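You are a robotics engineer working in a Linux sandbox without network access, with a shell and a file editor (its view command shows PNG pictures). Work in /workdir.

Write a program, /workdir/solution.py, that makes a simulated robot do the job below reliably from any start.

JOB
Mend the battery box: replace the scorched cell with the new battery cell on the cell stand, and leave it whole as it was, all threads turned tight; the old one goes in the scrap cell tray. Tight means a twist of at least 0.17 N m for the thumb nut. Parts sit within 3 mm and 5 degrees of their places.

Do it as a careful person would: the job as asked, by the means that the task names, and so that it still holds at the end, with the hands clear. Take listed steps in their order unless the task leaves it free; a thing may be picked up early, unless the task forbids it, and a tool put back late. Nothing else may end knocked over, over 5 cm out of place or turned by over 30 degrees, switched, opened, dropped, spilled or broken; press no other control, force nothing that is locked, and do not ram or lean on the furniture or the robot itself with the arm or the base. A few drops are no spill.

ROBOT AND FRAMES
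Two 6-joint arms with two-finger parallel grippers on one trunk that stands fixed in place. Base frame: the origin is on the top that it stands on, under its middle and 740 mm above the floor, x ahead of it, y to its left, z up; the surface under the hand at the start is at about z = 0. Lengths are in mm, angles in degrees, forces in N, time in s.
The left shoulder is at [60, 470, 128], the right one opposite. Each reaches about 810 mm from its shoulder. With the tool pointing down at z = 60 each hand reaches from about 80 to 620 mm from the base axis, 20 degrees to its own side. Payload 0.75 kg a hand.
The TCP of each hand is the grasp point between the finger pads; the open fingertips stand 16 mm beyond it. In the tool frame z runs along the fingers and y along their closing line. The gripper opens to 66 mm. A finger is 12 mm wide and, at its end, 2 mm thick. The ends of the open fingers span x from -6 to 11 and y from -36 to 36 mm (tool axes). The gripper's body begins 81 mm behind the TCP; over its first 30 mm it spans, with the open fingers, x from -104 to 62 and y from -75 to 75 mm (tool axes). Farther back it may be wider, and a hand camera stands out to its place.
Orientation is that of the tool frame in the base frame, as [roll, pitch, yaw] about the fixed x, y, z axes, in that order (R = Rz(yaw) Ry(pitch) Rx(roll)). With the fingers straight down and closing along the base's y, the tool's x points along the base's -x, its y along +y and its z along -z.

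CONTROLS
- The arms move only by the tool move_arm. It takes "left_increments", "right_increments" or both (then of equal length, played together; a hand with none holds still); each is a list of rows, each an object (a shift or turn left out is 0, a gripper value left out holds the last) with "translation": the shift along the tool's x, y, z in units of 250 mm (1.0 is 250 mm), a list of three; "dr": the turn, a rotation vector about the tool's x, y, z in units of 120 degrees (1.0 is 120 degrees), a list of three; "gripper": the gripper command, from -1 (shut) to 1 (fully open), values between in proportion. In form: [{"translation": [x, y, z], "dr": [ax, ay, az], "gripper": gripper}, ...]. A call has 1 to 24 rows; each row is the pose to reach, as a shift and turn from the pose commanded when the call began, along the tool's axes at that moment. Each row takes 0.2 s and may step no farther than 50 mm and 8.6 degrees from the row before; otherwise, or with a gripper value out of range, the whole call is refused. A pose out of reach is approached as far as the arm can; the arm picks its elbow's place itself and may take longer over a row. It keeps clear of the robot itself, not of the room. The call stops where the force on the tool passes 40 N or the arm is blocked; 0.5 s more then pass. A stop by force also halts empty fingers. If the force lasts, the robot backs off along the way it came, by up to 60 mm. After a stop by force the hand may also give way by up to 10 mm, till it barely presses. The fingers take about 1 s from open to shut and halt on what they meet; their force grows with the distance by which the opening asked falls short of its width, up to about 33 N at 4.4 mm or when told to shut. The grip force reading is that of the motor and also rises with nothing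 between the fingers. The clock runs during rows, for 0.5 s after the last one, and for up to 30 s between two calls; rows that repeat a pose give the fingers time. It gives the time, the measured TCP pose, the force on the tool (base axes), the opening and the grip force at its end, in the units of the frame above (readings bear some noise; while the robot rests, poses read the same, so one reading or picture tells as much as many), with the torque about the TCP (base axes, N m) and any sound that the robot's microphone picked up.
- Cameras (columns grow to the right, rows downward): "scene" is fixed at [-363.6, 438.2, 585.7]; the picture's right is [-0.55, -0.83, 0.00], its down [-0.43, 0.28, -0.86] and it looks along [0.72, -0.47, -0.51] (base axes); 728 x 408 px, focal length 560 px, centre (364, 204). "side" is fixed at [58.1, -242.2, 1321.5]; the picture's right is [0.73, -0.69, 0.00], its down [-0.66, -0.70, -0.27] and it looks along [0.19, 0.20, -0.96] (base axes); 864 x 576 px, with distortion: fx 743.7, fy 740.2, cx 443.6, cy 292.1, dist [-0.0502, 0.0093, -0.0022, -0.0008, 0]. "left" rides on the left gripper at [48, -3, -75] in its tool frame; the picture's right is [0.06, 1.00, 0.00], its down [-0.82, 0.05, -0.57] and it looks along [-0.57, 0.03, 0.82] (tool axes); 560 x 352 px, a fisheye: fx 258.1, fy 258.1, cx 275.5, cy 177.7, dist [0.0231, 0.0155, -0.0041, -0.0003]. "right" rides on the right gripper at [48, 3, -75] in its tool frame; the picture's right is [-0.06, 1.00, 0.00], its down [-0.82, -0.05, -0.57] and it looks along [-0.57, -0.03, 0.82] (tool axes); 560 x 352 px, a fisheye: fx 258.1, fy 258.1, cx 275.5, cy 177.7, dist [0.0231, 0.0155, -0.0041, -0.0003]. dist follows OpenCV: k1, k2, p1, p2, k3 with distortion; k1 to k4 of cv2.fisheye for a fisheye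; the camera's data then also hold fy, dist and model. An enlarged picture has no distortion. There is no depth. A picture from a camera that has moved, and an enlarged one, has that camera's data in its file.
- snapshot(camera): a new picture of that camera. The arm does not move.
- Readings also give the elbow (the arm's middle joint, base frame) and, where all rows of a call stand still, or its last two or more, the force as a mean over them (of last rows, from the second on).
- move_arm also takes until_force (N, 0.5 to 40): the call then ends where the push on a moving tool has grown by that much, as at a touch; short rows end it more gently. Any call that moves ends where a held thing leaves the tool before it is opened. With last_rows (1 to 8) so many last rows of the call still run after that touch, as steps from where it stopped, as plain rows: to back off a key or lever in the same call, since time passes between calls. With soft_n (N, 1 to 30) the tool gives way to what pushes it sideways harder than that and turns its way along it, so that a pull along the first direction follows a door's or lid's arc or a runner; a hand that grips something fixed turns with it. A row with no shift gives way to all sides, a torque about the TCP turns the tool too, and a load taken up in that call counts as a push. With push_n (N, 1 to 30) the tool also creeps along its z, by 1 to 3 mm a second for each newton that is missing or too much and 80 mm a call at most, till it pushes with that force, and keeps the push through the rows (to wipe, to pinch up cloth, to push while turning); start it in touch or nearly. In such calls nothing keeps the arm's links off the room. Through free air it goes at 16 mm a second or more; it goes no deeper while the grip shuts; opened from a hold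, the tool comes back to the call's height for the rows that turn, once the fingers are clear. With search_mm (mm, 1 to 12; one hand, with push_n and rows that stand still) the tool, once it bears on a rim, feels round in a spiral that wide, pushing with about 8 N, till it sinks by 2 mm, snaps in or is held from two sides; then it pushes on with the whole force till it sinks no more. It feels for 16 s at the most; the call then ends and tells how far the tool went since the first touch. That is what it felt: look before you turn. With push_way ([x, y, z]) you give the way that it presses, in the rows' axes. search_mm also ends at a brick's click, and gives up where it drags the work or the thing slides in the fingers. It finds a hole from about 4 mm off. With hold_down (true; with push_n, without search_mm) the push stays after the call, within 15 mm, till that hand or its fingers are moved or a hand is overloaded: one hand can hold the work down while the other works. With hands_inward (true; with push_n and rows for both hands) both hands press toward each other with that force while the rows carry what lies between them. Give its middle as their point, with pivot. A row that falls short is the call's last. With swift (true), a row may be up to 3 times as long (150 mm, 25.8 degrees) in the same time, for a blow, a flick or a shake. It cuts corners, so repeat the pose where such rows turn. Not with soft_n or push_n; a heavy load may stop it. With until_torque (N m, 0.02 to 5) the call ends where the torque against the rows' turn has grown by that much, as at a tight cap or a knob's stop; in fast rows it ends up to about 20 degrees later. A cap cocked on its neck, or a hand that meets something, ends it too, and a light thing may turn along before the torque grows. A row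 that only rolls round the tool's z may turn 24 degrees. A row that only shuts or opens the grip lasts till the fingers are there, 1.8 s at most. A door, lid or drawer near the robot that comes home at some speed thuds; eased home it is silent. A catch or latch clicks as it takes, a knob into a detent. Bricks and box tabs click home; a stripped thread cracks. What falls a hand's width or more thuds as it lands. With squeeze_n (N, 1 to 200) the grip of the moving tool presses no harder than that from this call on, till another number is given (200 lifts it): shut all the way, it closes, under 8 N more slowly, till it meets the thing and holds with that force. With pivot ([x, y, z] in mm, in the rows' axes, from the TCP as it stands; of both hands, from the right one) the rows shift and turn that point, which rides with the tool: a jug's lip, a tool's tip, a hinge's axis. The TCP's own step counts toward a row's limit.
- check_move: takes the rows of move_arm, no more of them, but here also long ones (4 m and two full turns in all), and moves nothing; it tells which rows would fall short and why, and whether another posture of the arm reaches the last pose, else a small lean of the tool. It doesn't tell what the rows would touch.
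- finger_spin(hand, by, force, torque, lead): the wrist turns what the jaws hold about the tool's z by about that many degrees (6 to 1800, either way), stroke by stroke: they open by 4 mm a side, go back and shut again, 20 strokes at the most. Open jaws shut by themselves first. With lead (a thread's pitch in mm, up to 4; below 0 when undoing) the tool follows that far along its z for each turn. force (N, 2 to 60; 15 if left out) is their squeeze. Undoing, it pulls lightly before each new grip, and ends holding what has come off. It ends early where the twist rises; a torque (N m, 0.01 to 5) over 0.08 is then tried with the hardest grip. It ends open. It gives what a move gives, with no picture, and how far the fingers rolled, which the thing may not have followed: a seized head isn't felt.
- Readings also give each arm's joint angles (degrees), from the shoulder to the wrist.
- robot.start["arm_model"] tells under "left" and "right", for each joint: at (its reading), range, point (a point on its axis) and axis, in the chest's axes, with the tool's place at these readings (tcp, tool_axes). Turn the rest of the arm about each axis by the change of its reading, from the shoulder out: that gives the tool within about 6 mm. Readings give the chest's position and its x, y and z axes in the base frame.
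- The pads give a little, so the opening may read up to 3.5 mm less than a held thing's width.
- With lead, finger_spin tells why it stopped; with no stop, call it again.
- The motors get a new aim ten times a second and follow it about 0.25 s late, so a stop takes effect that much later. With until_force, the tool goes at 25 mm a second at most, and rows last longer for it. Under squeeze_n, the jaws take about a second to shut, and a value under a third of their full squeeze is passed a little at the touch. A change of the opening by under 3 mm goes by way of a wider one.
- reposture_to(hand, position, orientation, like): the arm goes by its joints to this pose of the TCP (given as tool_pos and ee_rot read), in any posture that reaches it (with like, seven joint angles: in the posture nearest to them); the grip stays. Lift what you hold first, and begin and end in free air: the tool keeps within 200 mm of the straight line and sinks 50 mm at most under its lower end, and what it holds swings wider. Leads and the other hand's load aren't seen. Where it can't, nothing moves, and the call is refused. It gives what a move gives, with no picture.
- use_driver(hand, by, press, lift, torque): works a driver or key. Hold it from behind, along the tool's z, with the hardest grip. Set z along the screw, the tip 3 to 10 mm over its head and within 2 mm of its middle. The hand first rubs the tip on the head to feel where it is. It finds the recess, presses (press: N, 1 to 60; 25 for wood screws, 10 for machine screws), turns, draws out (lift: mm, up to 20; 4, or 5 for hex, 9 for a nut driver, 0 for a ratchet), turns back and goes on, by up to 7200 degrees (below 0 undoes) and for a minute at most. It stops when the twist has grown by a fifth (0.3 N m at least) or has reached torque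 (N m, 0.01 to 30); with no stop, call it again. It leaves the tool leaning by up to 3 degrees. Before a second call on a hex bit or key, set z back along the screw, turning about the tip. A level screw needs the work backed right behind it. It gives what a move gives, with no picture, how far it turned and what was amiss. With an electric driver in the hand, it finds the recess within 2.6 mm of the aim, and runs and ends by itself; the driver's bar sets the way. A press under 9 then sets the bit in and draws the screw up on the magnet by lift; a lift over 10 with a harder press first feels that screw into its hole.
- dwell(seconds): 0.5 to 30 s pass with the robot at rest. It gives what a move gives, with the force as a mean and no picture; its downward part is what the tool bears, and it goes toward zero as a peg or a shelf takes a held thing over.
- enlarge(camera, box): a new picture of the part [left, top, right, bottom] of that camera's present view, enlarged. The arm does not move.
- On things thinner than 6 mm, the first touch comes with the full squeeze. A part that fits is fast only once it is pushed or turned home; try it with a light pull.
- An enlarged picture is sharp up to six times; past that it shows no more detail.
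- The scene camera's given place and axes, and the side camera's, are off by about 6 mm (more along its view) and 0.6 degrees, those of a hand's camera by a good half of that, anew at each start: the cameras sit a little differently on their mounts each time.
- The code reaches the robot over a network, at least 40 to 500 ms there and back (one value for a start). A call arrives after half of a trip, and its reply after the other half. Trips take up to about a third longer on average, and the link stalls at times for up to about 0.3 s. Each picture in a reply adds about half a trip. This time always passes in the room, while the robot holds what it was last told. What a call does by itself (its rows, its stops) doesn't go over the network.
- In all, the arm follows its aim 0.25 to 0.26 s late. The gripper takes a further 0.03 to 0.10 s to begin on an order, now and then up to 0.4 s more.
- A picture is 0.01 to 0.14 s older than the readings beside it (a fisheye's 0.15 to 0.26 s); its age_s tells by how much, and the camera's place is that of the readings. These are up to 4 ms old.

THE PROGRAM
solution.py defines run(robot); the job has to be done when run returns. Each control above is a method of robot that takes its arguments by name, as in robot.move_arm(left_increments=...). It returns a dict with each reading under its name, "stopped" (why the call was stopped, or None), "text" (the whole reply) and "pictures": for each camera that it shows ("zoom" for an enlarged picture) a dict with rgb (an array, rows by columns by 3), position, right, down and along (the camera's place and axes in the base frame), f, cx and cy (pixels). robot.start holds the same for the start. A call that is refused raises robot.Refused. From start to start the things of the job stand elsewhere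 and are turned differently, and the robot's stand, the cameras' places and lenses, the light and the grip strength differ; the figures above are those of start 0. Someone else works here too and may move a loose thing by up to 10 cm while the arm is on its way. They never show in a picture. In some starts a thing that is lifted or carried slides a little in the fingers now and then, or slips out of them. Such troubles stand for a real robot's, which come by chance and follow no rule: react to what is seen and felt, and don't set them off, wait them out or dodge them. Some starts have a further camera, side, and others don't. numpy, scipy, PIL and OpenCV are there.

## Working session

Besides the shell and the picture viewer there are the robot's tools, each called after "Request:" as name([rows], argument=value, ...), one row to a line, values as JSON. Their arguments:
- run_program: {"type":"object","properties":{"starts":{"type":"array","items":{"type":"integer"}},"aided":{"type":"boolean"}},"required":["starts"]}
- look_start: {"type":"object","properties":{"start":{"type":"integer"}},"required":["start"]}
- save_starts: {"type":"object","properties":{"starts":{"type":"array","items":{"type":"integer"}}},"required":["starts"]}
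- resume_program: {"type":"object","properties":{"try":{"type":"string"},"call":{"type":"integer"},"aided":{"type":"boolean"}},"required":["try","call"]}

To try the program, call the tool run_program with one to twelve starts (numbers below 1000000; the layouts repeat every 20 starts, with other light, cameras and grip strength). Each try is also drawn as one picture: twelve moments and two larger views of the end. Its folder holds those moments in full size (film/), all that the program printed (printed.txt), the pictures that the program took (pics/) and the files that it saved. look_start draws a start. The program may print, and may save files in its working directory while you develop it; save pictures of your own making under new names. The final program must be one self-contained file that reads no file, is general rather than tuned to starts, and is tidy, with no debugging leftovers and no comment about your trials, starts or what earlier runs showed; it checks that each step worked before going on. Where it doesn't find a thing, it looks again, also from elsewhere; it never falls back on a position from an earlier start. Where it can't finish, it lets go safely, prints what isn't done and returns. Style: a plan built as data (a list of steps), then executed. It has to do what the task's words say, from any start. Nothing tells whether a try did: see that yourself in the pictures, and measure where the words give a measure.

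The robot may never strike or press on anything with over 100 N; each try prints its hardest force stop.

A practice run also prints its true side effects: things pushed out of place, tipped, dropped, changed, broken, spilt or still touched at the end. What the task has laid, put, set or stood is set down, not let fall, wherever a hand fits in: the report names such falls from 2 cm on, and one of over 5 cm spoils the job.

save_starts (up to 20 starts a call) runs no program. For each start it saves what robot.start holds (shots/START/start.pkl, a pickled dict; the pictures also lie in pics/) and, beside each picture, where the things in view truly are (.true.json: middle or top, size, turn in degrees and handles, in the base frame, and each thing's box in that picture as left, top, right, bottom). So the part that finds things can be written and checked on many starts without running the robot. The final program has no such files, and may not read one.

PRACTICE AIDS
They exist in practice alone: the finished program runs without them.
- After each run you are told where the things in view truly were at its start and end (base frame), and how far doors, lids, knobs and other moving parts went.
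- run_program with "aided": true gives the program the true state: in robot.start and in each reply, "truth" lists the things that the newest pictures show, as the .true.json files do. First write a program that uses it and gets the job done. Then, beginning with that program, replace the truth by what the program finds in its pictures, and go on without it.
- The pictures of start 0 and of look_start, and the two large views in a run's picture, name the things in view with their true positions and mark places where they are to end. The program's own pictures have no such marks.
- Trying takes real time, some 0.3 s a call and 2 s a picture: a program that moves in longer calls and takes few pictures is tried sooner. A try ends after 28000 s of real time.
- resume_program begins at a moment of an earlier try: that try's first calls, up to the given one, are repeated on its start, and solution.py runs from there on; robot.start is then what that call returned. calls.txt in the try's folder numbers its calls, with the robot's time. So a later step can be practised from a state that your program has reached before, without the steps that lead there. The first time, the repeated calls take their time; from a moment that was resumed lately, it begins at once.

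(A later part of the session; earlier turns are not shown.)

```bash
cd /workdir/dev && cat src/50_arm.py src/55_relief.py
```

```text
# ---------------------------------------------------------------- the arms

SHOULDER, UPPER_ARM, FOREARM, HAND = np.array([60.0, 470.0, 128.0]), 306.0, 300.0, 200.0
ELBOW_CRANK = 11.31
DEAD_BAND = np.array([0.27, 0.65, 0.38, 0.12, 0.12, 0.40])     # what friction holds each joint back by
TIP_X, TIP_Z = 3.5, 16.0                                       # middle of the fingertips in the tool frame
# An arm's unknown errors: joint zeros, sag, joint gains, the stand, the camera's mount, local play.
ARM_SIGMA = np.r_[1.2, 2, 2, 3, 3, 3, [0.8] * 3, [0.8] * 6, 10, 10, 2, 0.3, 0.3, 1.2,
                  [3] * 3, [0.35] * 3, 0.07, 0.09, 0.09, 0.12, 0.12, 0.12]
ZEROS, SAG, GAINS, STAND, MOUNT, PLAY = (slice(a, b) for a, b in ((0, 6), (6, 9), (9, 15), (15, 21), (21, 27), (27, 33)))


def finger_edges(opening):
    w = opening / 2 - 0.1
    return [Line(np.multiply(a, (1, s, 1)), np.multiply(b, (1, s, 1))) for s in (-1, 1) for a, b in (
        ((8.5, w, 16), (-1.45, w, 16)),
        ((-1.45, w, 16), (-14.5, w + 3.67, -20)),
        ((8.5, w + 1.9, 16), (12.4, w + 11.04, -4)))]


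def finger_hulls(opening):
    w = opening / 2
    hull = np.array([(8.5, w, 16), (-1.5, w, 16), (8.5, w + 1.9, 16), (-14.5, w + 3.4, -20), (-30, w + 3.4, -62),
                     (17, w + 22, -27), (17, w + 45, -30), (0, w + 45, -62), (15, w + 3.4, -66)])
    return [hull, hull * (1, -1, 1)]


def hand_bulk(opening):
    """Points all over the underside of the hand, in the tool frame."""
    fingers = np.vstack(finger_hulls(opening))
    return np.vstack([fingers, (fingers + np.roll(fingers, 3, 0)) / 2, lattice((35, 65), (-18, 18), [-62]),
                      lattice(np.linspace(-104, 62, 8), np.linspace(-75, 75, 7), [-81])])


class Arm:
    """One arm: where its tool truly is, and moves that allow for the friction of its joints."""

    def __init__(self, robot, name, belief, readings):
        self.robot, self.name, self.belief, self.readings = robot, name, belief, readings
        self.side = 1 if name == "right" else -1
        self.shoulder = SHOULDER * (1, -self.side, 1)
        self.errors = np.zeros(len(ARM_SIGMA))
        belief.add(self, ARM_SIGMA)
        self.q = self.joints()
        self.lens = robot.start["pictures"][name]
        self.mount = inv(self.nominal(self.q)) @ View(self.lens).T
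        self.stations = [self.from_polar(210, self.side * bearing, 0, 312) for bearing in (110, 75, 40, 5)]
        self.home, self.held = self.stations[-1], None
        self.forget_command()

    # -- kinematics

    def chain(self, q):
        """The tool's pose by the motors alone, with the joints' axes and places."""
        s = self.side
        turret = rot_z(s * q[0])
        elbow = self.shoulder + UPPER_ARM * (turret @ rot_y(q[1] + ELBOW_CRANK))[:, 2]
        forearm = turret @ rot_y(q[1] + q[2]) @ rot_z(s * q[3])
        wrist = elbow + FOREARM * forearm[:, 2]
        hand = forearm @ rot_y(q[4]) @ rot_z(s * q[5])
        axes = [s * turret[:, 2], turret[:, 1], turret[:, 1], s * forearm[:, 2], forearm[:, 1], s * hand[:, 2]]
        places = [self.shoulder, self.shoulder, elbow, wrist, wrist, wrist]
        return pose(wrist + HAND * hand[:, 2], hand), np.array(axes), np.array(places)

    def nominal(self, q):
        return self.chain(q)[0]

    def jacobian(self, q):
        T, axes, places = self.chain(q)
        return np.vstack([RAD * np.cross(axes, T[:3, 3] - places).T, axes.T])

    def true(self, q, errors=None):
        e = self.errors if errors is None else errors
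        upper, fore, hand = np.sin(RAD * np.array([q[1] + ELBOW_CRANK, q[1] + q[2], q[1] + q[2] + q[4]]))
        dq = e[ZEROS] + e[PLAY] + e[GAINS] * (q - (55, 5, 90, 0, 85, -30)) / 100
        dq[[1, 2, 4]] += e[SAG] * (upper + 0.6 * fore + 0.15 * hand, fore + 0.25 * hand, hand)
        return twist(e[STAND]) @ self.nominal(q + dq)

    def polar(self, T):
        """Distance and bearing of a tool pose from the shoulder, and its heading beyond that bearing."""
        out = T[:2, 3] - self.shoulder[:2]
        bearing = np.arctan2(out[1], out[0]) / RAD
        return norm(out), bearing, wrap(heading_of(T) - bearing)

    def from_polar(self, distance, bearing, swivel, z):
        return pointing_down((*self.shoulder[:2] + distance * rot_z(bearing)[:2, 0], z), bearing + swivel)

    def solve(self, T, q=None):
        """Joint readings at which the tool truly has the pose T; None if it is out of reach."""
        if q is None:
            _, bearing, swivel = self.polar(T @ pose((0, 0, -HAND)))
            q = [self.side * bearing, 5, 90, 0, 80, -self.side * swivel]
        q = np.array(q, float)
        for _ in range(25):
            now = self.true(q)
            miss = np.r_[T[:3, 3] - now[:3, 3], untwist(T @ inv(now))[3:]]
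            if abs(miss).max() < 0.01:
                return q if 17 < q[2] < 165 and -90 < q[1] < 68 and q[4] < 123 and abs(q[5]) < 170 else None
            J = self.jacobian(q)
            dq = np.linalg.solve(J.T @ J + 1e-4 * np.eye(6), J.T @ miss)
            q += dq * min(1, 20 / abs(dq).max())
        return None

    def joints(self):
        """The joint readings, sharpened with the finer reading of the tool's place."""
        q = np.delete(self.readings[self.name + "_joint angles"], 2).astype(float)
        J = self.jacobian(q)[:3]
        miss = self.readings[self.name + "_tool_pos"] - self.nominal(q)[:3, 3]
        return q + J.T @ np.linalg.solve(J @ J.T + 14 * np.eye(3), miss)

    @property
    def tool(self):
        return self.true(self.q)

    @property
    def opening(self):
        return self.readings[self.name + "_grip_width"]

    @property
    def push(self):
        return self.readings[self.name + "_wrist_force"][2]

    @property
    def torque(self):
        """The wrist's torque in the sense that tightens a nut, with the joint's friction in it."""
        return self.readings[self.name + "_moment"][2]

    def eye(self, errors=None):
        """The camera's pose in the tool frame."""
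        return self.mount @ twist((self.errors if errors is None else errors)[MOUNT])

    def nudge(self, dx):
        self.errors += dx

    # -- motion

    def forget_command(self):
        self.command, self.doubt = self.q.copy(), np.ones(6)

    def call(self, control, **arguments):
        reply = getattr(self.robot, control)(**arguments)
        self.readings.update(reply)
        q = self.joints()
        keep = np.full(6, 0.96 * np.exp(-abs(q - self.q).max() / 15))
        self.errors[PLAY] *= keep
        self.belief.fade(np.arange(self.slot.start, self.slot.stop)[PLAY], keep, ARM_SIGMA[PLAY])
        self.q = q
        return reply

    def send(self, steps, openings, **options):
        """One call of rows, each a twist from the commanded pose; openings maps rows to jaw openings."""
        rows = [{"translation": list(np.round(s[:3] / 250, 6)), "dr": list(np.round(s[3:] / 120, 6))} for s in steps]
        for i, opening in openings.items():
            if opening is not None:
                rows[i]["gripper"] = float(np.clip(opening / 33 - 1, -1, 1))
        stopped = self.call("move_arm", **{self.name + "_increments": rows}, **options)["stopped"]
        if stopped:
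            self.forget_command()
        if self.held and self.opening < self.held.kind.width - 6:
            raise Trouble(f"the {self.held.name} has left the {self.name} hand")
        if stopped and not options:
            raise Trouble(stopped)
        return stopped

    def play(self, commands, opening=None):
        """Sends joint commands, one a row."""
        for first in range(0, len(commands), 24):
            batch, here = commands[first:first + 24], inv(self.nominal(self.command))
            self.command = batch[-1].copy()
            self.send([untwist(here @ self.nominal(c)) for c in batch], {0: opening})

    def move(self, *waypoints, pace=35.0, **options):
        """Takes the tool along straight lines through true poses, pace mm a row."""
        path, T = [self.q], self.tool
        for goal in waypoints:
            gap = untwist(inv(T) @ goal)
            n = int(np.ceil(max(norm(gap[:3]) / pace, norm(gap[3:]) / 6.5, 1e-6)))
            for i in range(1, n + 1):
                path.append(self.solve(between(T, goal, i / n), path[-1]))
                if path[-1] is None:
                    raise Trouble(f"the {self.name} hand does not reach {np.round(goal[:3, 3])}")
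            T = goal
        self.follow(path, **options)

    def follow(self, path, opening=None, touching=False):
        """Leads each joint by its dead band and, in free air, learns from where it comes to rest."""
        last = path[-1] - path[-2]
        if abs(last).max() > 1.5:
            path = path[:-1] + [path[-1] - share * last for share in (0.3, 0.08, 0)]
        moved = abs(path[-1] - path[0]) > 0.06
        commands = [b + DEAD_BAND * np.sign(b - a) * (moved | (abs(b - a) > 0.06)) for a, b in zip(path, path[1:])]
        self.doubt = np.minimum(self.doubt + 0.004 + 2e-4 * norm(path[-1] - path[0]) ** 2, 1)
        self.play(commands, opening)
        if not touching:
            gain = moved * self.doubt / (self.doubt + 0.02)
            self.command += gain * np.clip(self.q - path[-1], -1.0, 1.0)
            self.doubt *= 1 - gain

    def grip(self, opening):
        self.play([self.command] * 2, opening)

    def relax(self):
        self.play([self.q] * 2)

    def roll(self, angle, pace=23.5, lead=0.0, jaws=(None, None), **options):
        """Turns the hand about its fingers, following a thread's lead; jaws are the openings before and after."""
        n = int(abs(angle) / pace) + 1
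        shares = np.r_[[0] * (jaws[0] is not None), np.arange(1, n + 1) / n, 1, 1]
        screw = np.array([0, 0, lead * angle / 360, 0, 0, angle])
        self.command += np.linalg.solve(self.jacobian(self.q), np.r_[screw[2] * self.nominal(self.q)[:3, 2], 0, 0, 0])
        self.command[5] += self.side * angle
        return self.send(np.outer(shares, screw), {0: jaws[0], -1: jaws[1]}, **options)

    # -- the hand's camera

    def snapshot(self):
        self.call("dwell", seconds=0.5)
        return self.aligned(self.robot.snapshot(camera=self.name)["pictures"][self.name])

    def aligned(self, picture):
        """The picture as a view from where the camera truly is, without the fingers."""
        view = View(picture)
        view.T = self.tool @ self.eye()
        for hull in finger_hulls(self.opening):
            view.cover(apply(inv(self.eye()), hull))
        return view

    def picture(self, points, margin=1.2):
        """An enlarged picture that holds these points of the tool frame, as far as the camera sees them."""
        X = apply(inv(self.eye()), points)
        slopes = np.clip(X[:, :2] / np.maximum(X[:, 2:], 1.0), (-1.3, -0.9), (1.3, 0.9))
        middle, half = (slopes.max(0) + slopes.min(0)) / 2, np.maximum(margin * np.ptp(slopes, axis=0) / 2, 0.2)
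        corners = middle + half * np.array([[-1, -1], [-1, 1], [1, -1], [1, 1]])
        angle = np.arctan(norm(corners))
        angle *= np.polyval([*self.lens["dist"][::-1], 1], angle ** 2)
        u, v = ((self.lens["cx"], self.lens["cy"]) + self.lens["f"] * corners * (angle / norm(corners))[:, None]).T
        h, w = self.lens["rgb"].shape[:2]
        box = np.clip([u[:2].max(), v[::2].max(), u[2:].min(), v[1::2].min()], [0, 0, 40, 40], [w - 40, h - 40, w, h])
        self.call("dwell", seconds=0.5)
        return self.aligned(self.robot.enlarge(camera=self.name, box=[int(round(b)) for b in box])["pictures"]["zoom"])


# ---------------------------------------------------------------- the table

WORK_AREA = (200, 0), 420                              # middle and half width of what the hands reach
TRAVEL_HEIGHT, HEADROOM = 90.0, 15.0                   # kept over the table, and over what stands on it
POLE_FOOT, POLE_RADIUS, POLE_SLOPE = 45.0, 25.0, -0.58  # the robot's own camera pole, which leans back


class Relief:
    """How high things stand on the table, on a grid."""

    STEP, CORNER, SIZE, CEILING = 10.0, np.array([-300.0, -750.0]), (105, 151), 280.0

    def __init__(self, heights=None):
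        self.heights = np.full(self.SIZE, self.CEILING) if heights is None else heights

    @classmethod
    def carved(cls, views, known):
        """All but the known things. Space counts as free where the green top was seen through it."""
        levels = np.arange(0, cls.CEILING + 1, 20)
        points = lattice(*(c + cls.STEP * np.arange(n) for c, n in zip(cls.CORNER, cls.SIZE)), levels)
        free = points[:, 2] == cls.CEILING
        for view in views:
            free[~free] = view.probe("bare", apply(inv(view.T), points[~free]))[1]
        relief = cls(levels[free.reshape(*cls.SIZE, -1).argmax(2)])
        for thing in known:
            relief.heights[relief.footprint(apply(thing.world, thing.kind.bulk(20)))] = 0
        depth = cls.STEP * cv2.distanceTransform(np.uint8(relief.heights > 0), cv2.DIST_L2, 3)
        relief.heights = np.minimum(relief.heights, 10 + 4 * depth)
        for side in (-1, 1):
            relief.heights[relief.footprint(SHOULDER * (1, side, 1) + outline([Round(160, 0)], SHOULDER, 30)[0])] = 60
        for z in range(40, 320, 20):
            radius = POLE_RADIUS if z > 100 else POLE_FOOT
            relief.stand(outline([Round(radius, z + radius / 2, x=POLE_SLOPE * max(z - 80, 0))], np.zeros(3), 9)[0])
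        return relief

    def footprint(self, points):
        mask = np.zeros(self.SIZE, np.uint8)
        cells = np.round((points[:, :2] - self.CORNER) / self.STEP)[:, ::-1].astype(np.int32)
        return cv2.fillConvexPoly(mask, cv2.convexHull(cells), 1) > 0

    def stand(self, points):
        self.heights = np.maximum(self.heights, self.footprint(points) * points[:, 2].max())

    def furnished(self, things, margin):
        """With these things standing on it, and all made wider by the margin."""
        relief = Relief(self.heights)
        for thing in things:
            relief.stand(apply(thing.world, thing.kind.bulk()))
        size = 2 * int(margin / self.STEP) + 1
        return Relief(cv2.dilate(relief.heights, cv2.getStructuringElement(cv2.MORPH_ELLIPSE, (size, size))))

    def at(self, points):
        cells = np.clip(np.round((points[..., :2] - self.CORNER) / self.STEP).astype(int), 0, np.subtract(self.SIZE, 1))
        return self.heights[cells[..., 0], cells[..., 1]]

    def clearance(self, points):
        """How far the points lie above what stands on the table."""
        heights = self.at(points)
        return np.where(heights > 0, points[..., 2] - heights, 1e3).min(-1)


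def route(arm, goal, bulk, relief):
    """Waypoints from above the tool to above the goal, over what lies between or nearer the shoulder round it."""
    ends = np.array([[*arm.polar(T), T[2, 3], *untwist(inv(pointing_down(T[:3, 3], heading_of(T))) @ T)]
                     for T in (arm.tool, goal)])
    length = norm(goal[:2, 3] - arm.tool[:2, 3])
    shares = np.linspace(0, 1, 2 + int(max(length / 25, abs(np.diff(ends[:, 1] + ends[:, 2])[0]) / 12)))
    floor = np.minimum(TRAVEL_HEIGHT, 20 + 2 * length * np.minimum(shares, 1 - shares))
    routes = []
    for bend in (0, 0.25, 0.5):
        knots = ends[0] + np.outer(shares, ends[1] - ends[0])
        knots[:, 0] = np.maximum(knots[:, 0] - bend * length * np.sin(np.pi * shares), np.minimum(knots[:, 0], 220))
        poses = [arm.from_polar(*knot[:4]) @ twist(knot[4:]) for knot in knots]
        points = np.array([apply(T, bulk) for T in poses])
        need = knots[:, 3] + np.maximum(HEADROOM - relief.clearance(points), floor - points[..., 2].min(1))
        arch = np.minimum(np.maximum.accumulate(need), np.maximum.accumulate(need[::-1])[::-1])
        heights = np.maximum(arch, knots[:, 3])
        routes.append((heights.max() + 0.3 * bend * length, [at_height(T, z) for T, z in zip(poses, heights)]))
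    for _, poses in sorted(routes, key=lambda r: r[0]):
        if all(arm.solve(T) is not None for T in poses):
            return poses
    raise Trouble(f"the {arm.name} hand has no free way to {np.round(goal[:3, 3])}")
```

```bash
cd /workdir/dev && cat src/60_bench.py
```

```text
# ---------------------------------------------------------------- the bench: where things are

# How far a thing may have shifted between two looks, as a rule and at worst (its own axes; mm, degrees).
DRIFT = {"fixed": ([0] * 6, [0] * 6),
         "box": ([0.6, 0.6, 0.2, 0.15, 0.3, 0.3], [2.5, 2.5, 5, 2, 2, 2]),
         "hand": ([0.3, 1, 1, 1, 0.4, 0.4], [1, 7, 7, 9, 2, 2]),
         "table": ([1.5, 1.5, 0, 0, 0, 1], [9, 9, 0.5, 0.5, 0.5, 7])}
DRIFT["tray"] = DRIFT["table"]


class Thing:
    """A part with its pose T: in the tool frame while a hand holds it, else in the base frame."""

    def __init__(self, name, kind, belief, seat=None):
        self.name, self.kind, self.seat = name, kind, seat
        self.T, self.place, self.holder = None, None, None
        belief.add(self, np.zeros(6))

    @property
    def world(self):
        return self.holder.tool @ self.T if self.holder else self.T

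    def nudge(self, dx):
        if self.place:
            self.T = self.T @ twist(dx)

    def spread(self, sigma):
        """A covariance for its pose, from sigmas along its own axes set level."""
        level = np.eye(3) if self.holder else self.T[:3, :3].T @ rot_z(yaw_of(self.T))
        A = adjoint(pose(R=level)) * sigma
        return A @ A.T


class Bench:
    """Both arms, the things, and the ways of seeing them."""

    def __init__(self, robot):
        self.robot, self.belief, self.relief = robot, Belief(), Relief()
        readings = dict(robot.start)
        self.arms = [Arm(robot, name, self.belief, readings) for name in ("right", "left")]
        self.things = {name: Thing(name, kind, self.belief, seat) for name, kind, seat in INVENTORY}
        self.nest, self.carrier = self.things["nest"], self.things["carrier"]
        self.overviews = []

    def note(self, thing, place, T=None, sigma=np.zeros(6), holder=None):
        """Takes it that the thing is at a new place; at None, it has to be looked for."""
        if thing.holder:
            thing.T, thing.holder.held = thing.world, None
        thing.place, thing.holder, thing.T = place, holder, thing.T if T is None else T
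        if holder:
            holder.held = thing
        self.belief.reset(thing, thing.spread(sigma))

    def seat_of(self, thing):
        return self.carrier.T @ thing.seat

    def standing(self, margin, but=()):
        things = [t for t in self.things.values() if t.place and not t.holder and t not in but]
        return self.relief.furnished(things, margin)

    def travel(self, arm, goal, opening=None):
        bulk = hand_bulk(max(arm.opening, opening or 0))
        if arm.held:
            bulk = np.vstack([bulk, apply(arm.held.T, arm.held.kind.bulk())])
        way = route(arm, goal, bulk, self.standing(20))
        if way[0][2, 3] > arm.tool[2, 3] + 4:
            arm.move(way[0], pace=20)
        arm.move(*way[1:], opening=opening)
        if way[-1][2, 3] > goal[2, 3] + 1:
            arm.move(goal, pace=20)

    # -- measuring

    def sighting(self, arm, T, holder=None):
        """The pose T in the arm's camera, and how that depends on the arms' errors."""
        def seen(errors):
            camera = arm.true(arm.q, errors[arm]) @ arm.eye(errors[arm])
            return inv(camera) @ (holder.true(holder.q, errors[holder]) @ T if holder else T)

        errors = {a: a.errors for a in self.arms}
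        Z, H = seen(errors), np.zeros((6, len(self.belief.cov)))
        for a in {arm, holder or arm}:
            nudges = 0.01 * np.eye(len(ARM_SIGMA))
            H[:, a.slot] = np.transpose([100 * untwist(inv(Z) @ seen({**errors, a: a.errors + d})) for d in nudges])
        return Z, H

    def screens(self, view, but):
        return [(t.kind.shapes, inv(view.T) @ t.world) for t in self.things.values() if t.place and t is not but]

    def measure(self, arm, thing, view):
        """Looks for the thing about where it should be; what is seen corrects its pose and the arm's errors."""
        view.T = arm.tool @ arm.eye()
        Z, H = self.sighting(arm, thing.T, thing.holder)
        H[:, thing.slot] = np.eye(6)
        screens, drifts = self.screens(view, thing), [thing.spread(sigma) for sigma in DRIFT[thing.place]]
        step = max(1.0, 4 * Z[2, 3] / view.f)
        fits = [Fit(view, thing.kind.shapes, Z, H @ self.belief.cov @ H.T + d, screens, step) for d in drifts]
        choice = int(fits[1].support > fits[0].support + 0.08)
        if fits[choice].support < 0.5 or not fits[choice].shows(thing.kind):
            return False
        self.belief.loosen(thing, drifts[choice])
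        self.belief.absorb(H, fits[choice])
        return True

    def look(self, arm, *things, margin=1.25):
        """Measures the things in one picture; tells whether the last one was seen."""
        points = np.vstack([apply(inv(arm.tool) @ t.world, t.kind.bulk(8, 40)) for t in things])
        view = arm.picture(points, margin)
        return [self.measure(arm, thing, view) for thing in things][-1]

    def expect(self, arm, thing):
        """Looks at a thing that no hand holds; if it isn't there, it counts as lost."""
        if not self.look(arm, *[self.nest] * (thing.place == "box"), thing):
            if thing.place != "box":
                self.note(thing, None)
            raise Trouble(f"the {thing.name} is not seen where it should be")

    def sight_fingers(self, arm):
        """Finds how the camera sits on the hand."""
        for opening in (30, 60):
            arm.grip(opening)
            edges = finger_edges(arm.opening)
            view = arm.picture(outline(edges, None, 5)[0], 1.4)
            view.free[:] = 1
            Z, H = self.sighting(arm, np.eye(4), arm)
            fit = Fit(view, edges, Z, H @ self.belief.cov @ H.T)
            if fit.support < 0.7:
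                raise Trouble(f"the {arm.name} fingers are not seen")
            self.belief.absorb(H, fit)

    # -- searching

    def overview(self, arm):
        self.overviews.append((arm, arm.snapshot(), arm.q))

    def overview_pictures(self):
        for arm, view, q in self.overviews:
            view.T = arm.true(q) @ arm.eye()
        return [view for _, view, _ in self.overviews]

    def nearest_arm(self, T):
        return min(self.arms, key=lambda arm: arm.polar(T)[0])

    def face(self, arm, T, height, aside=0.0):
        """Brings the hand's camera to look down on a place, from as near as there is room."""
        (distance, bearing, _), relief = arm.polar(T), self.standing(30)
        for back in range(0, 400, 20):
            goal = arm.from_polar(max(distance - height / 4 - back, 180), bearing + aside, -3 * aside, height + back / 2)
            if arm.solve(raised(goal, 20)) is not None and relief.clearance(apply(goal, hand_bulk(66))) > 0:
                return self.travel(arm, goal, 66)

    def find(self, thing):
        """Looks for a loose thing: round its last place, then from other sides, then all over the table."""
        if thing.T is not None:
            last = thing.T
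            arm = self.nearest_arm(last)
            for height, aside in ((190, 0), (240, 12), (240, -12)):
                self.face(arm, last, height, aside)
                if self.find_in(thing, [arm.snapshot()], last[:2, 3], 170):
                    return
        for arm in self.arms:
            for station in arm.stations:
                self.travel(arm, station, 66)
                if self.find_in(thing, [arm.snapshot()], *WORK_AREA):
                    return
        raise Trouble(f"the {thing.name} is nowhere to be seen")

    def find_in(self, thing, views, centre, radius):
        """Takes a close look at what might be the thing in these views."""
        last = thing.T
        others = Relief(np.zeros(Relief.SIZE)).furnished([t for t in self.things.values() if t.place == "table"], 0)
        found = sorted((f for view in views for f in search(thing.kind, view, centre, radius)), key=lambda f: -f[0])
        for T in [T for score, T in found if score > 0.25 and others.at(T[:3, 3]) == 0][:3]:
            if last is not None and T[:3, 0] @ last[:3, 0] < 0:
                T = T @ flat(0, 0, 180)
            arm = self.nearest_arm(T)
            self.use(arm)
            self.face(arm, T, 70 + thing.kind.height + thing.kind.half[1])
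            self.note(thing, "table", T, [4, 4, 0.1, 0.1, 0.1, 4])
            if self.look(arm, thing):
                return True
            self.note(thing, None, last)
        return False

    def use(self, arm):
        """Takes the other hand out of this one's way."""
        for other in self.arms:
            if other is not arm and norm(other.tool[:3, 3] - other.home[:3, 3]) > 60:
                self.travel(other, other.home)
```

```bash
cd /workdir/dev && cat src/70_skills.py
```

```text
# ---------------------------------------------------------------- picking and placing

def grip_pose(arm, kind, T, offset=TIP_X):
    """The tool pose that grips a part at T, with the part's middle at the tool's x = offset."""
    return T @ pointing_down((0, 0, kind.grip + TIP_Z), 90 * arm.side) @ pose((-offset, 0, 0))


def reaches(arm, G, lift):
    distance, bearing, swivel = arm.polar(G)
    return abs(swivel) < 150 and distance > 170 and all(
        arm.solve(pose((*8 * rot_z(bearing)[:2, 0], dz)) @ G) is not None for dz in (0, lift))


def reaches_seat(bench, arm, thing):
    return reaches(arm, grip_pose(arm, thing.kind, bench.seat_of(thing)), ROD_TOP + HEADROOM - thing.seat[2, 3])


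def best_turn(bench, arm, thing, T):
    """Of the turns that leave a thing on the table as it is, the one that gives the hand most room."""
    kind, relief, rated = thing.kind, bench.standing(10, [thing]), []
    for turn in range(0, 360, 20 if kind.round else 180):
        G = grip_pose(arm, kind, T @ flat(0, 0, turn))
        if reaches(arm, G, 40):
            room = min(relief.clearance(apply(G, hand_bulk(kind.gape))), 10)
            rated.append((room - (abs(arm.polar(G)[2]) if kind.round else turn) / 50, turn))
    return T @ flat(0, 0, max(rated)[1]) if rated else None


def can_pick(bench, arm, thing):
    return reaches_seat(bench, arm, thing) if thing.place == "box" else best_turn(bench, arm, thing, thing.T) is not None


def descend(arm, G, heights):
    for height in heights:
        arm.move(raised(G, height), pace=max(3, abs(arm.tool[2, 3] - G[2, 3] - height) / 5))


def press(arm, G, heights):
    """Goes down in stages until the hand bears on something; tells whether it does."""
    free = arm.push
    for height in heights:
        arm.move(raised(G, height), pace=3, touching=True)
        lag = arm.tool[2, 3] - G[2, 3] - height
        if lag > 3.5 or lag > 0.8 and arm.push > free + 5:
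            return True
    return False


def straddle(bench, arm, thing, offset=TIP_X):
    """Brings the open fingers round the thing."""
    kind = thing.kind
    above = kind.height - kind.grip + 20
    bench.travel(arm, raised(grip_pose(arm, kind, thing.T, -20), above + 10), kind.gape)
    bench.expect(arm, thing)
    for _ in range(4):
        G = grip_pose(arm, kind, thing.T, offset)
        descend(arm, G, (above, 13, 6, 0))
        bench.expect(arm, thing)
        miss = abs(inv(grip_pose(arm, kind, thing.T, offset)) @ arm.tool)[:3, 3]
        if (miss < (1.3, 1.3, 1.2)).all():
            return
        above = 20
    if (miss > 2.5).any():
        raise Trouble(f"the hand does not come to rest at the {thing.name}")


def take_hold(bench, arm, thing):
    arm.grip(0)
    if abs(arm.opening + 1 - thing.kind.width) > 2.6:
        arm.grip(thing.kind.gape)
        raise Trouble(f"the grip on the {thing.name} has the wrong width")
    held = inv(arm.tool) @ thing.T
    held[1, 3] = 0
    bench.note(thing, "hand", held, [0.5, 1, 1, 1, 1, 1], arm)


def let_go(bench, arm, place, T, sigma):
    thing = arm.held
    arm.relax()
    bench.note(thing, place, T, sigma)
    arm.grip(thing.kind.gape)
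    arm.move(raised(arm.tool, thing.kind.height - thing.kind.grip + 22), pace=8)


def look_in_hand(bench, arm, *others):
    if not any(bench.look(arm, *others, arm.held, margin=margin) for margin in (1.25, 1.8)):
        raise Trouble(f"the {arm.held.name} is not seen between the fingers")


def pick(bench, arm, thing):
    bench.use(arm)
    if thing.place == "box":
        return (unscrew if thing.kind is NUT else draw_out)(bench, arm, thing)
    bench.note(thing, thing.place, best_turn(bench, arm, thing, thing.T), [2, 2, 0.1, 0.1, 0.1, 1])
    straddle(bench, arm, thing)
    take_hold(bench, arm, thing)
    arm.move(raised(arm.tool, 20), pace=6)
    look_in_hand(bench, arm)


def draw_out(bench, arm, thing):
    """Lifts a part off the rods or out of its pocket, and gives way if it jams."""
    straddle(bench, arm, thing)
    take_hold(bench, arm, thing)
    G = arm.tool
    for height in np.arange(4, entry_of(thing) + 14, 7):
        arm.move(raised(G, height), pace=3, touching=True)
        if G[2, 3] + height - arm.tool[2, 3] > 5 and arm.push < -8:
            press(arm, G, np.arange(arm.tool[2, 3] - G[2, 3], -5, -4))
            let_go(bench, arm, "box", bench.seat_of(thing), DRIFT["box"][1])
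            raise Trouble(f"the {thing.name} jams")
    arm.move(raised(G, ROD_TOP + HEADROOM - thing.seat[2, 3]), pace=8)
    look_in_hand(bench, arm)


def free_spot(bench, arm, thing, arms):
    """A pose on the bare table that all these arms reach, out of the way of the work."""
    kind, relief = thing.kind, bench.standing(20, [thing])
    places = lattice(np.arange(-140, 520, 10), np.arange(-580, 581, 10), [0])
    spans = {a: norm(places[:, :2] - a.shoulder[:2]) for a in bench.arms}
    cost = sum(spans[a] for a in arms) + 0.8 * norm(places - bench.nest.T[:3, 3])
    cost += sum(2 * np.maximum(660 - spans[a], 0) for a in bench.arms if a not in arms)
    cost += sum(6 * np.maximum(90 + kind.half[1] - norm(places - t.T[:3, 3]), 0)
                for t in bench.things.values() if t.place == "table" and t.kind is NEW_CELL and t is not thing)
    options = []
    for turn in (0,) if kind.round else (0, 30, -30, 60, -60, 90):
        foot = apply(flat(0, 0, turn), kind.bulk(8)[::2])
        bare = (relief.at(places[:, None] + foot).max(1) == 0) & (spans[arm] > 210)
        options += [(cost[i] + 0.4 * abs(turn), *places[i, :2], turn) for i in np.flatnonzero(bare)]
    for _, x, y, turn in sorted(options)[:400]:
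        turned = [best_turn(bench, a, thing, flat(x, y, turn)) for a in arms]
        if all(T is not None and relief.clearance(apply(grip_pose(a, kind, T), hand_bulk(kind.gape))) > 0
               for a, T in zip(arms, turned)):
            return turned[arms.index(arm)]
    raise Trouble(f"there is no room on the table for the {thing.name}")


def set_down(bench, arm, spot, place="table"):
    thing = arm.held
    bench.travel(arm, raised(spot, 30) @ inv(thing.T))
    look_in_hand(bench, arm)
    G = spot @ inv(thing.T)
    descend(arm, G, (22, 15, 9))
    if not press(arm, G, (5, 2, -1, -4, -7, -10, -13)) or thing.world[2, 3] > spot[2, 3] + 6:
        raise Trouble(f"the {thing.name} does not meet the {place} where it should")
    let_go(bench, arm, place, flat(*thing.world[:2, 3], yaw_of(thing.world), spot[2, 3]), [2, 2, 0.1, 0.1, 0.1, 1])
    bench.expect(arm, thing)


def bring(bench, thing, arms):
    """Gets the thing into one of these hands, by way of the table if only the other one reaches it."""
    if not arms:
        raise Trouble(f"no hand reaches the place for the {thing.name}")
    while thing.holder not in arms:
        if thing.holder:
            set_down(bench, thing.holder, free_spot(bench, thing.holder, thing, bench.arms))
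        elif not thing.place:
            bench.find(thing)
        else:
            able = [arm for arm in bench.arms if can_pick(bench, arm, thing)]
            if not able:
                raise Trouble(f"no hand reaches the {thing.name}")
            pick(bench, min(able, key=lambda arm: (arm not in arms, arm.polar(thing.T)[0])), thing)
    return thing.holder


def entry_of(thing):
    """How far above its seat a part meets the rods or the rim of its pocket."""
    if thing.kind in (NEW_CELL, OLD_CELL):
        return POCKET_TOP - thing.seat[2, 3]
    return ROD_TOP - (HOOD_TOP - 3 if thing.kind is HOOD else thing.seat[2, 3])


def sight_rods(bench, arm, thing):
    """Holds the part aside, so that one picture shows both it and where it has to go."""
    over = at_height(bench.seat_of(thing), ROD_TOP + HEADROOM + 4) @ inv(thing.T)
    aside = (-22 * (thing.kind is NUT), 0, 0) if thing.kind.round else (35, 3.5 * thing.kind.half[0] * arm.side, 0)
    bench.travel(arm, over @ pose(aside))
    look_in_hand(bench, arm)
    if not bench.look(arm, bench.nest, *[bench.things["hood"]] * (thing.kind is NUT), bench.carrier, margin=1.05):
        raise Trouble("the carrier is not seen in its nest")
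    arm.move(at_height(bench.seat_of(thing), ROD_TOP + HEADROOM + 4) @ inv(thing.T), pace=12)


def insert(bench, arm, thing):
    """Lowers a held part to its seat; where it bears on a rim instead, it is lifted and tried a little aside."""
    entry = entry_of(thing)
    sight_rods(bench, arm, thing)
    for dx, dy in ((0, 0), (0, 0), (0, 1.3), (0, -1.3), (1.3, 0), (-1.3, 0)):
        descend(arm, flat(dx, dy, 0) @ bench.seat_of(thing) @ inv(thing.T), [entry + 21, entry + 15])
        look_in_hand(bench, arm, bench.nest)
        G = flat(dx, dy, 0) @ bench.seat_of(thing) @ inv(thing.T)
        descend(arm, G, entry + np.array([10, 6, 2.5]))
        press(arm, G, np.r_[np.arange(entry - 1.5, 0, -5), -2, -5, -8])
        look_in_hand(bench, arm, bench.nest)
        if thing.world[2, 3] - bench.seat_of(thing)[2, 3] < min(entry / 2, 3):
            return let_go(bench, arm, "box", bench.seat_of(thing), DRIFT["box"][0])
        arm.move(raised(G, entry + 6), pace=4, touching=True)
    raise Trouble(f"the {thing.name} does not go in")


def check_seated(bench, arm, thing, seat):
    bench.expect(arm, thing)
    miss = inv(seat) @ thing.T
    if norm(miss[:3, 3]) > 2.7 or tilt_of(miss) > 4.5:
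        raise Trouble(f"the {thing.name} does not sit in its place")


# ---------------------------------------------------------------- the thumb nuts

STROKE, NUT_GAPE = 234.0, 34.0
TIGHT, TIGHT_ENOUGH = 0.27, 0.21        # N m: the twist aimed at, and the least accepted where the fingers slip


def regrip(arm, swivel):
    """Lets go of the nut, turns the hand to this angle from the middle of its range, and grips again."""
    arm.roll(swivel - arm.side * arm.command[5], jaws=(NUT_GAPE, 0))
    if abs(arm.opening + 1 - NUT.width) > 2:
        arm.grip(NUT.gape)
        raise Trouble("the fingers have missed the nut")


def unscrew(bench, arm, nut):
    hood = bench.things["hood"]
    straddle(bench, arm, nut, offset=0)
    swivel = arm.side * arm.command[5]
    turns = (bench.seat_of(nut)[2, 3] - nut.T[2, 3]) / THREAD_PITCH
    for stroke in range(int(np.ceil((max(turns, 0.5) + 0.7) * 360 / STROKE))):
        regrip(arm, STROKE / 2)
        arm.roll(-STROKE, lead=THREAD_PITCH * (stroke * STROKE < turns * 360))
    regrip(arm, swivel + 60)
    arm.roll(-60)
    bench.note(nut, "box", bench.seat_of(nut))
    take_hold(bench, arm, nut)
    G = arm.tool
    descend(arm, G, (4, 8))
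    if not bench.look(arm, hood) or apply(hood.T @ inv(hood.seat), nut.seat[:3, 3])[2] > nut.seat[2, 3] + 2.5:
        press(arm, G, (4, 0, -3))
        let_go(bench, arm, "box", nut.world, DRIFT["box"][1])
        raise Trouble(f"the {nut.name} has not come off")
    descend(arm, G, [25])
    look_in_hand(bench, arm)


def run_down(bench, arm, nut):
    """Spins the nut down till it bears on the hood, the last turn slowly."""
    straddle(bench, arm, nut, offset=0)
    turns = (nut.T[2, 3] - HOOD_TOP) / THREAD_PITCH
    while turns > -2.5:
        regrip(arm, -STROKE / 2)
        turns -= STROKE / 360
        if arm.roll(STROKE, 23.5 if turns > 0.8 else 11.2, THREAD_PITCH * (turns > 0), until_torque=0.08):
            arm.roll(-arm.side * arm.command[5], jaws=(NUT.gape, None))
            return bench.note(nut, "box", at_height(bench.seat_of(nut), HOOD_TOP), [0.6, 0.6, 1.5, 0.2, 0.2, 0])
    arm.grip(NUT.gape)
    raise Trouble(f"the {nut.name} does not run down")


def twist_tight(bench, arm, nut):
    """Turns on in small steps until the wrist's torque, less its friction, shows the nut tight."""
    straddle(bench, arm, nut, offset=2.5)
    arm.roll(-30)
    idle = []
    for _ in range(6):
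        arm.roll(3)
        idle.append(arm.torque)
    regrip(arm, arm.side * arm.command[5])
    twists = [0, 0]
    while sorted(twists)[-2] < TIGHT and len(twists) < 16 and arm.opening > NUT.width - 2:
        arm.roll(1 if twists[-1] > TIGHT else 3)
        twists.append(arm.torque - np.median(idle))
    arm.grip(NUT.gape)
    arm.move(raised(arm.tool, 35), pace=8)
    if sorted(twists)[-2] < TIGHT_ENOUGH:
        raise Trouble(f"the {nut.name} is not tight yet")
```

```bash
cd /workdir/dev && cat src/80_plan.py; cat debug.py; cat lg.sh ed.py load.py
```

```text
# ---------------------------------------------------------------- the steps of the job
# Each step can be run again after a trouble: it goes on from the state that the bench is in.

def raise_hands(bench):
    for arm in bench.arms:
        distance, bearing, swivel = arm.polar(arm.tool)
        arm.move(arm.from_polar(min(distance, 380), bearing, swivel, arm.home[2, 3]), opening=66)
    withdraw(bench)


def withdraw(bench):
    for arm in bench.arms:
        bench.travel(arm, arm.home)


def box_views(bench):
    """Ever more pictures that may show the box."""
    fixed = [name for name in ("scene", "side") if name in bench.robot.start["pictures"]]
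    for name in fixed:
        yield View(bench.robot.snapshot(camera=name)["pictures"][name])
    for arm in bench.arms:
        for station in arm.stations:
            bench.travel(arm, station, 66)
            yield arm.picture(lattice((-400, 40), (-250, 250), [200]), 1)


def find_box(bench, box):
    for view in box_views(bench):
        fits = [Fit(view, BOX.shapes, inv(view.T) @ T, np.diag(np.square([9, 9, 3, 0.5, 0.5, 6])), step=4)
                for _, T in search(BOX, view, *WORK_AREA, count=24)]
        best = max(fits, key=lambda fit: fit.support * (fit.count > 200))
        if best.support > 0.65:
            T = view.T @ best.T
            return bench.note(box, "fixed", flat(*T[:2, 3], wrap(yaw_of(T), 180)))
    raise Trouble("the battery box is not seen")


def look_around(bench, box):
    """Each hand looks over the table from above, and learns its coarse errors from the sight of the box."""
    bench.overviews.clear()
    for arm in bench.arms:
        arm.errors[:] = 0
        bench.belief.reset(arm, np.diag(ARM_SIGMA ** 2))
        bench.use(arm)
        bench.sight_fingers(arm)
        distance, bearing, _ = arm.polar(box.T)
        bench.travel(arm, arm.from_polar(max(distance - 200, 210), bearing, 0, arm.home[2, 3]), 66)
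        if not (bench.look(arm, box, margin=1.8) and bench.look(arm, box)):
            raise Trouble(f"the {arm.name} hand does not see the box")
        for station in arm.stations:
            bench.travel(arm, station)
            bench.overview(arm)
            if abs(wrap(bearing - arm.polar(station)[1])) < 30:
                bench.look(arm, box)
    bench.relief = Relief.carved(bench.overview_pictures(), [box])


def calibrate(bench, box):
    """Each hand looks at the box from near by, in several postures."""
    for arm in bench.arms:
        bench.use(arm)
        seen = []
        for x, y, z, heading in ((0, -120, 220, 90), (-15, -60, 190, 30), (10, -80, 180, 120), (0, -70, 165, 90)):
            G = box.T @ pointing_down((x, y * arm.side, z), heading * arm.side)
            while not reaches(arm, G, 10) and arm.polar(G)[0] > 400:
                G = pose(-15 * rot_z(arm.polar(G)[1])[:, 0]) @ G
            bench.travel(arm, G, 66)
            seen.append(bench.look(arm, box))
            bench.overview(arm)
        if sum(seen) < 3:
            raise Trouble(f"the {arm.name} hand loses sight of the box")


def take_stock(bench, box, *loose):
    """Notes the parts of the box, finds the loose things, and maps what else stands on the table."""
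    views = bench.overview_pictures()
    bench.relief = Relief.carved(views, [box])
    for thing in loose:
        if not thing.place and not bench.find_in(thing, views, *WORK_AREA):
            bench.find(thing)
    bench.relief = Relief.carved(views, [box, *loose])
    bench.note(box, None)
    bench.note(bench.nest, "fixed", box.T)
    for thing in bench.things.values():
        if thing.seat is not None:
            seat = at_height(thing.seat, HOOD_TOP) if thing.kind is NUT else thing.seat
            bench.note(thing, "box", box.T @ seat, DRIFT["box"][0])


def take_off(bench, part):
    if part.place != "table":
        arm = bring(bench, part, bench.arms)
        set_down(bench, arm, free_spot(bench, arm, part, [arm]))


def tell_scorched(bench, old, new):
    """The scorched cell is the one whose sleeve is no longer purple."""
    arm = bench.nearest_arm(bench.nest.T)
    bench.use(arm)
    sleeves = np.array([apply(bench.carrier.T @ T, lattice((-3, 3), (-3, 3), (25, 32, 39, 46))) for T in POCKETS])
    counts = np.zeros((2, len(POCKETS)))
    for x, y, z, heading in ((-40, -25, 150, 20), (-60, -60, 160, 50), (60, -60, 160, 130)):
        bench.travel(arm, bench.nest.T @ pointing_down((x, y * arm.side, z), heading * arm.side), 66)
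        bench.expect(arm, bench.carrier)
        view = arm.picture(apply(inv(arm.tool), sleeves.reshape(-1, 3)))
        counts += np.sum(view.probe("purple", apply(inv(view.T), sleeves)), 2)
        purple = counts[1] / np.maximum(counts[0], 1)
        worst, next_worst = np.argsort(purple)[:2]
        if counts[0].min() >= 8 and purple[worst] < purple[next_worst] - 0.3:
            old.seat = new.seat = POCKETS[worst]
            return bench.note(old, "box", bench.seat_of(old), DRIFT["box"][0])
    raise Trouble("no cell looks scorched")


def scrap(bench, cell, tray):
    if not tray.place:
        bench.find(tray)
    arms = [arm for arm in bench.arms if best_turn(bench, arm, cell, tray.T) is not None]
    arm = bring(bench, cell, arms)
    spot = best_turn(bench, arm, cell, raised(tray.T, TRAY_FLOOR))
    bench.travel(arm, raised(spot, 80) @ inv(cell.T) @ pose((40, 0, 0)))
    bench.expect(arm, tray)
    set_down(bench, arm, best_turn(bench, arm, cell, raised(tray.T, TRAY_FLOOR)), "tray")


def put_in(bench, part):
    arms = [arm for arm in bench.arms if reaches_seat(bench, arm, part)]
    arm = bring(bench, part, arms)
    insert(bench, arm, part)
    check_seated(bench, arm, part, bench.seat_of(part))


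def tighten(bench, nut):
    arm = bench.nearest_arm(nut.T)
    bench.use(arm)
    if nut.T[2, 3] > HOOD_TOP + 0.8:
        run_down(bench, arm, nut)
    twist_tight(bench, arm, nut)
    check_seated(bench, arm, nut, at_height(bench.seat_of(nut), HOOD_TOP))


PLAN = [
    ("raise the hands", raise_hands),
    ("find the battery box", find_box, "box"),
    ("look over the table", look_around, "box"),
    ("set the hands true by the box", calibrate, "box"),
    ("find the new cell and the scrap tray", take_stock, "box", "tray", "new cell"),
    ("take off the left thumb nut", take_off, "left nut"),
    ("take off the right thumb nut", take_off, "right nut"),
    ("take off the hood", take_off, "hood"),
    ("take off the board", take_off, "board"),
    ("take off the contact bar", take_off, "bar"),
    ("take off the spacer", take_off, "spacer"),
    ("tell which cell is scorched", tell_scorched, "scorched cell", "new cell"),
    ("put the scorched cell in the scrap tray", scrap, "scorched cell", "tray"),
    ("put in the new cell", put_in, "new cell"),
    ("put back the spacer", put_in, "spacer"),
    ("put back the contact bar", put_in, "bar"),
    ("put back the board", put_in, "board"),
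    ("put back the hood", put_in, "hood"),
    ("put on the right thumb nut", put_in, "right nut"),
    ("tighten the right thumb nut", tighten, "right nut"),
    ("put on the left thumb nut", put_in, "left nut"),
    ("tighten the left thumb nut", tighten, "left nut"),
    ("take the hands clear", withdraw),
]
ATTEMPTS = 5


def attempt(bench, title, action, *names):
    for _ in range(ATTEMPTS):
        try:
            action(bench, *(bench.things[name] for name in names))
            return True
        except (Trouble, bench.robot.Refused) as trouble:
            print(f"{title}: {trouble}")
    return False


def lay_aside(bench):
    for arm in bench.arms:
        if arm.held:
            set_down(bench, arm, free_spot(bench, arm, arm.held, [arm]))


def run(robot):
    bench = Bench(robot)
    for done, step in enumerate(PLAN):
        if not attempt(bench, *step):
            attempt(bench, "set down what is held", lay_aside)
            attempt(bench, *PLAN[-1])
            print("Not done:", "; ".join(title for title, *_ in PLAN[done:-1]))
            return
    print("Done: the cell is replaced, the box closed and both nuts are tight.")


# ======== development wrapper ========
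import pickle, time, traceback, sys
np.set_printoptions(precision=1, suppress=True, linewidth=200)
_LOG=[];_PICS=[];_B={};_depth=[0]
def _t(): return _B['b'].arms[0].readings['t'] if 'b' in _B else 0
def _log(*a):
    _LOG.append('%6.1f c%-4d'%(_t(),_B.get('calls',0))+'  '*_depth[0]+' '.join(str(x) for x in a))
_TN={'hood':'battery hood','board':'board','bar':'bar','spacer':'spacer','new cell':'battery cell','scorched cell':'scorched','left nut':'nut','right nut':'nut','carrier':'carrier','tray':'tray','box':'battery hood'}
def _truth(th):
    c=apply(th.world,(0,0,th.kind.height/2));L=[t for t in _B.get('truth') or [] if _TN.get(th.name,'?') in t['name'] and 'centre' in t]
    if not L: return ''
    t=min(L,key=lambda t:norm(c-t['centre']))
    if th.name=='box': _B['off']=np.r_[(c-t['centre'])[:2],0]
    return 'TRUE %s tilt %s yaw %s d %s'%(np.array(t['centre']),t.get('tilt'),t.get('yaw'),c-_B.get('off',0)-t['centre'])
class _Robot:
    def __init__(s,r): s._r=r;s.start=r.start;s.Refused=r.Refused
    def __getattr__(s,n):
        def f(**k):
            r=getattr(s._r,n)(**k);_B['calls']=_B.get('calls',0)+1
            if r.get('pictures'): _B['truth']=r.get('truth')
            ex=[l for l in r['text'].split('\n') if any(w in l.lower() for w in('sound','thud','crack','click','heard'))]
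            if ex or r.get('stopped'): _log('!!',n,r.get('stopped'),ex)
            return r
        return f
_vi=View.__init__
def _view_init(s,p):
    _vi(s,p);s.n=len(_PICS);_PICS.append(dict(jpg=cv2.imencode('.jpg',s.rgb[:,:,::-1],[1,92])[1],fits=[],tag='',cam={k:v for k,v in p.items() if k!='rgb'},view=s))
    if len(_PICS)>1: _close(_PICS[-2])
def _close(e):
    v=e.pop('view',None)
    if v is not None: e['free']=cv2.imencode('.png',v.free)[1];e['T']=v.T
View.__init__=_view_init
_fi=Fit.__init__;_F=[]
def _fit_init(s,view,*a,**k):
    _fi(s,view,*a,**k);_F.append(s);del _F[:-4]
Fit.__init__=_fit_init
_me=Bench.measure
def _measure(s,arm,th,view,*a,**k):
    _F.clear();r=_me(s,arm,th,view,*a,**k);e=_PICS[view.n];e['tag']+=' '+th.name+('' if r else '!')
    f=_F[-1] if _F[-1].support>_F[0].support+.08 else _F[0]
    e['fits'].append(view.pixels(apply(f.T,f.visible(f.T)[0])).astype(np.float16))
    e.setdefault('cases',[]).append(dict(name=th.name,place=th.place,start=f.start,covs=[x.cov for x in _F],screens=[(t.name,inv(view.T)@t.world) for t in s.things.values() if t.place and t is not th],ok=r))
    _log('p%d'%view.n,arm.name[0],th.name,th.place,'ok' if r else 'FAIL','/'.join('%.2f'%x.support for x in _F),'n%d'%f.count,f.shift,'at',th.world[:3,3],'tilt %.1f'%tilt_of(th.world),('in %s'%th.T[:3,3] if th.holder else ''),_truth(th))
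    return r
Bench.measure=_measure
_mv=Arm.move
def _move(s,*w,**k):
    try: _mv(s,*w,**k)
    finally: _log('mv',s.name[0],w[-1][:3,3],'h%.0f'%heading_of(w[-1]),'err',s.tool[:3,3]-w[-1][:3,3],'F%.1f'%s.push,'o%.1f'%s.opening,('top %.0f'%max(x[2,3] for x in w) if len(w)>1 else ''),'T' if k.get('touching') else '')
Arm.move=_move
_ro=Arm.roll
def _roll(s,angle,*a,**k):
    r=_ro(s,angle,*a,**k);_log('roll %.0f q6 %.0f'%(angle,s.q[5]),s.tool[:3,3],'M%.2f F%.1f o%.1f g%.0f'%(s.torque,s.push,s.opening,s.readings[s.name+'_finger_force']));return r
Arm.roll=_roll
def _trace(f,name):
    def g(*a,**k):
        _log('>',name,*[x.name for x in a if hasattr(x,'name')]);_depth[0]+=1
        try: return f(*a,**k)
        except Trouble as e:
            if not hasattr(e,'seen'): e.seen=1;_log('TROUBLE',e)
            raise
        finally: _depth[0]-=1
    return g
for _n in 'straddle take_hold let_go draw_out set_down insert sight_rods unscrew run_down twist_tight press stand_up'.split():
    if _n in globals(): globals()[_n]=_trace(globals()[_n],_n)
for _n in ('find','find_in'): setattr(Bench,_n,_trace(getattr(Bench,_n),_n))
_se=search
def search(*a,**k):
    r=_se(*a,**k);_log('search','p%d'%a[1].n,[(round(float(s),2),T[:2,3].round().tolist(),round(yaw_of(T)),round(tilt_of(T))) for s,T in r[:3]]);return r
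_at=attempt;_STATES={}
def _state(b):
    return dict(calls=_B.get('calls',0),cov=b.belief.cov.copy(),relief=b.relief.heights.copy(),arms=[(a.errors.copy(),a.mount,a.command.copy()) for a in b.arms],off=_B.get('off',0),
        things={n:(t.T,t.place,t.holder and t.holder.name,t.seat) for n,t in b.things.items()},standing=b.standing(0).heights)
def attempt(b,title,*a):
    _B['b']=b;_STATES[title]=_state(b);_log('==',title,'cpu %.0f'%time.process_time());r=_at(b,title,*a);_save()
    if title==globals().get('STOP_AFTER'): raise SystemError('stop')
    return r
def _save():
    open('log.txt','w').write('\n'.join(_LOG)+'\n')
_run=run
def run(robot):
    try: _run(_Robot(robot))
    except SystemError: pass
    except Exception: _log(traceback.format_exc());print(traceback.format_exc()[-700:])
    finally:
        _STATES['end']=_state(_B['b']);_save()
        for e in _PICS:_close(e)
        pickle.dump(_PICS,open('pics.pkl','wb'));pickle.dump(_STATES,open('states.pkl','wb'));print('t',_t(),'calls',_B['calls'],'pics',len(_PICS))
#!/bin/bash
# lg.sh RUN START from to [grep]
f=$(ls -d /workdir/runs/$(printf %03d $1)_start$2)/log.txt
sed -n "/$3/,/$4/p" $f | grep -E "${5:-.}" | sed -E 's/ +/ /g; s/\[ /[/g; s/ \]/]/g; s/\. / /g; s/\.\]/]/g; s/-0([] ])/0\1/g; s/^ [0-9.]+ //' | cut -c1-${W:-185}
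import glob
def sub(old,new,count=1):
    hits=[p for p in sorted(glob.glob('/workdir/dev/src/*.py')) if old in open(p).read()]
    assert len(hits)==1,(old[:80],hits)
    s=open(hits[0]).read();assert count is None or s.count(old)==count,(old[:80],s.count(old));open(hits[0],'w').write(s.replace(old,new))
def redef(name,new):
    """replace a whole def (top level or method)"""
    import re
    for p in sorted(glob.glob('/workdir/dev/src/*.py')):
        L=open(p).read().split('\n')
        for i,l in enumerate(L):
            m=re.match(r'( *)def %s\('%name,l)
            if m:
                ind=len(m.group(1));j=i+1
                while j<len(L) and (not L[j].strip() or len(L[j])-len(L[j].lstrip())>ind): j+=1
                while not L[j-1].strip(): j-=1
                open(p,'w').write('\n'.join(L[:i]+new.strip('\n').split('\n')+L[j:]));return
    raise KeyError(name)
import glob,pickle,numpy as np
np.set_printoptions(precision=2,suppress=True,linewidth=190)
for _f in sorted(glob.glob('/workdir/dev/src/*.py')): exec(compile(open(_f).read(),_f,'exec'))
class FakeRobot:
    def __init__(s,n): s.start=pickle.load(open(f'/workdir/shots/{n}/start.pkl','rb'))
def fake_arm(n=10,h='right'):
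    r=FakeRobot(n);return Arm(r,h,Belief(),dict(r.start))
import json
def truth_of(n):
    T={}
    for f in glob.glob(f'/workdir/shots/{n}/**/*.true.json',recursive=True):
        j=json.load(open(f));j=j if isinstance(j,list) else j.get('things',j)
        for t in j:
            t.setdefault('centre',t.get('top'));T[t['name']]=t
    return T
def run_dir(run,start): return glob.glob(f'/workdir/runs/{int(run):03d}_start{start}')[0]
def pics_of(run,start): return pickle.load(open(run_dir(run,start)+'/pics.pkl','rb'))
def view_of(e):
    v=View(dict(e['cam'],rgb=cv2.imdecode(e['jpg'],1)[:,:,::-1]));v.T=e['T'];v.free=cv2.imdecode(e['free'],0);return v
KINDS={n:k for n,k,_ in INVENTORY}
```

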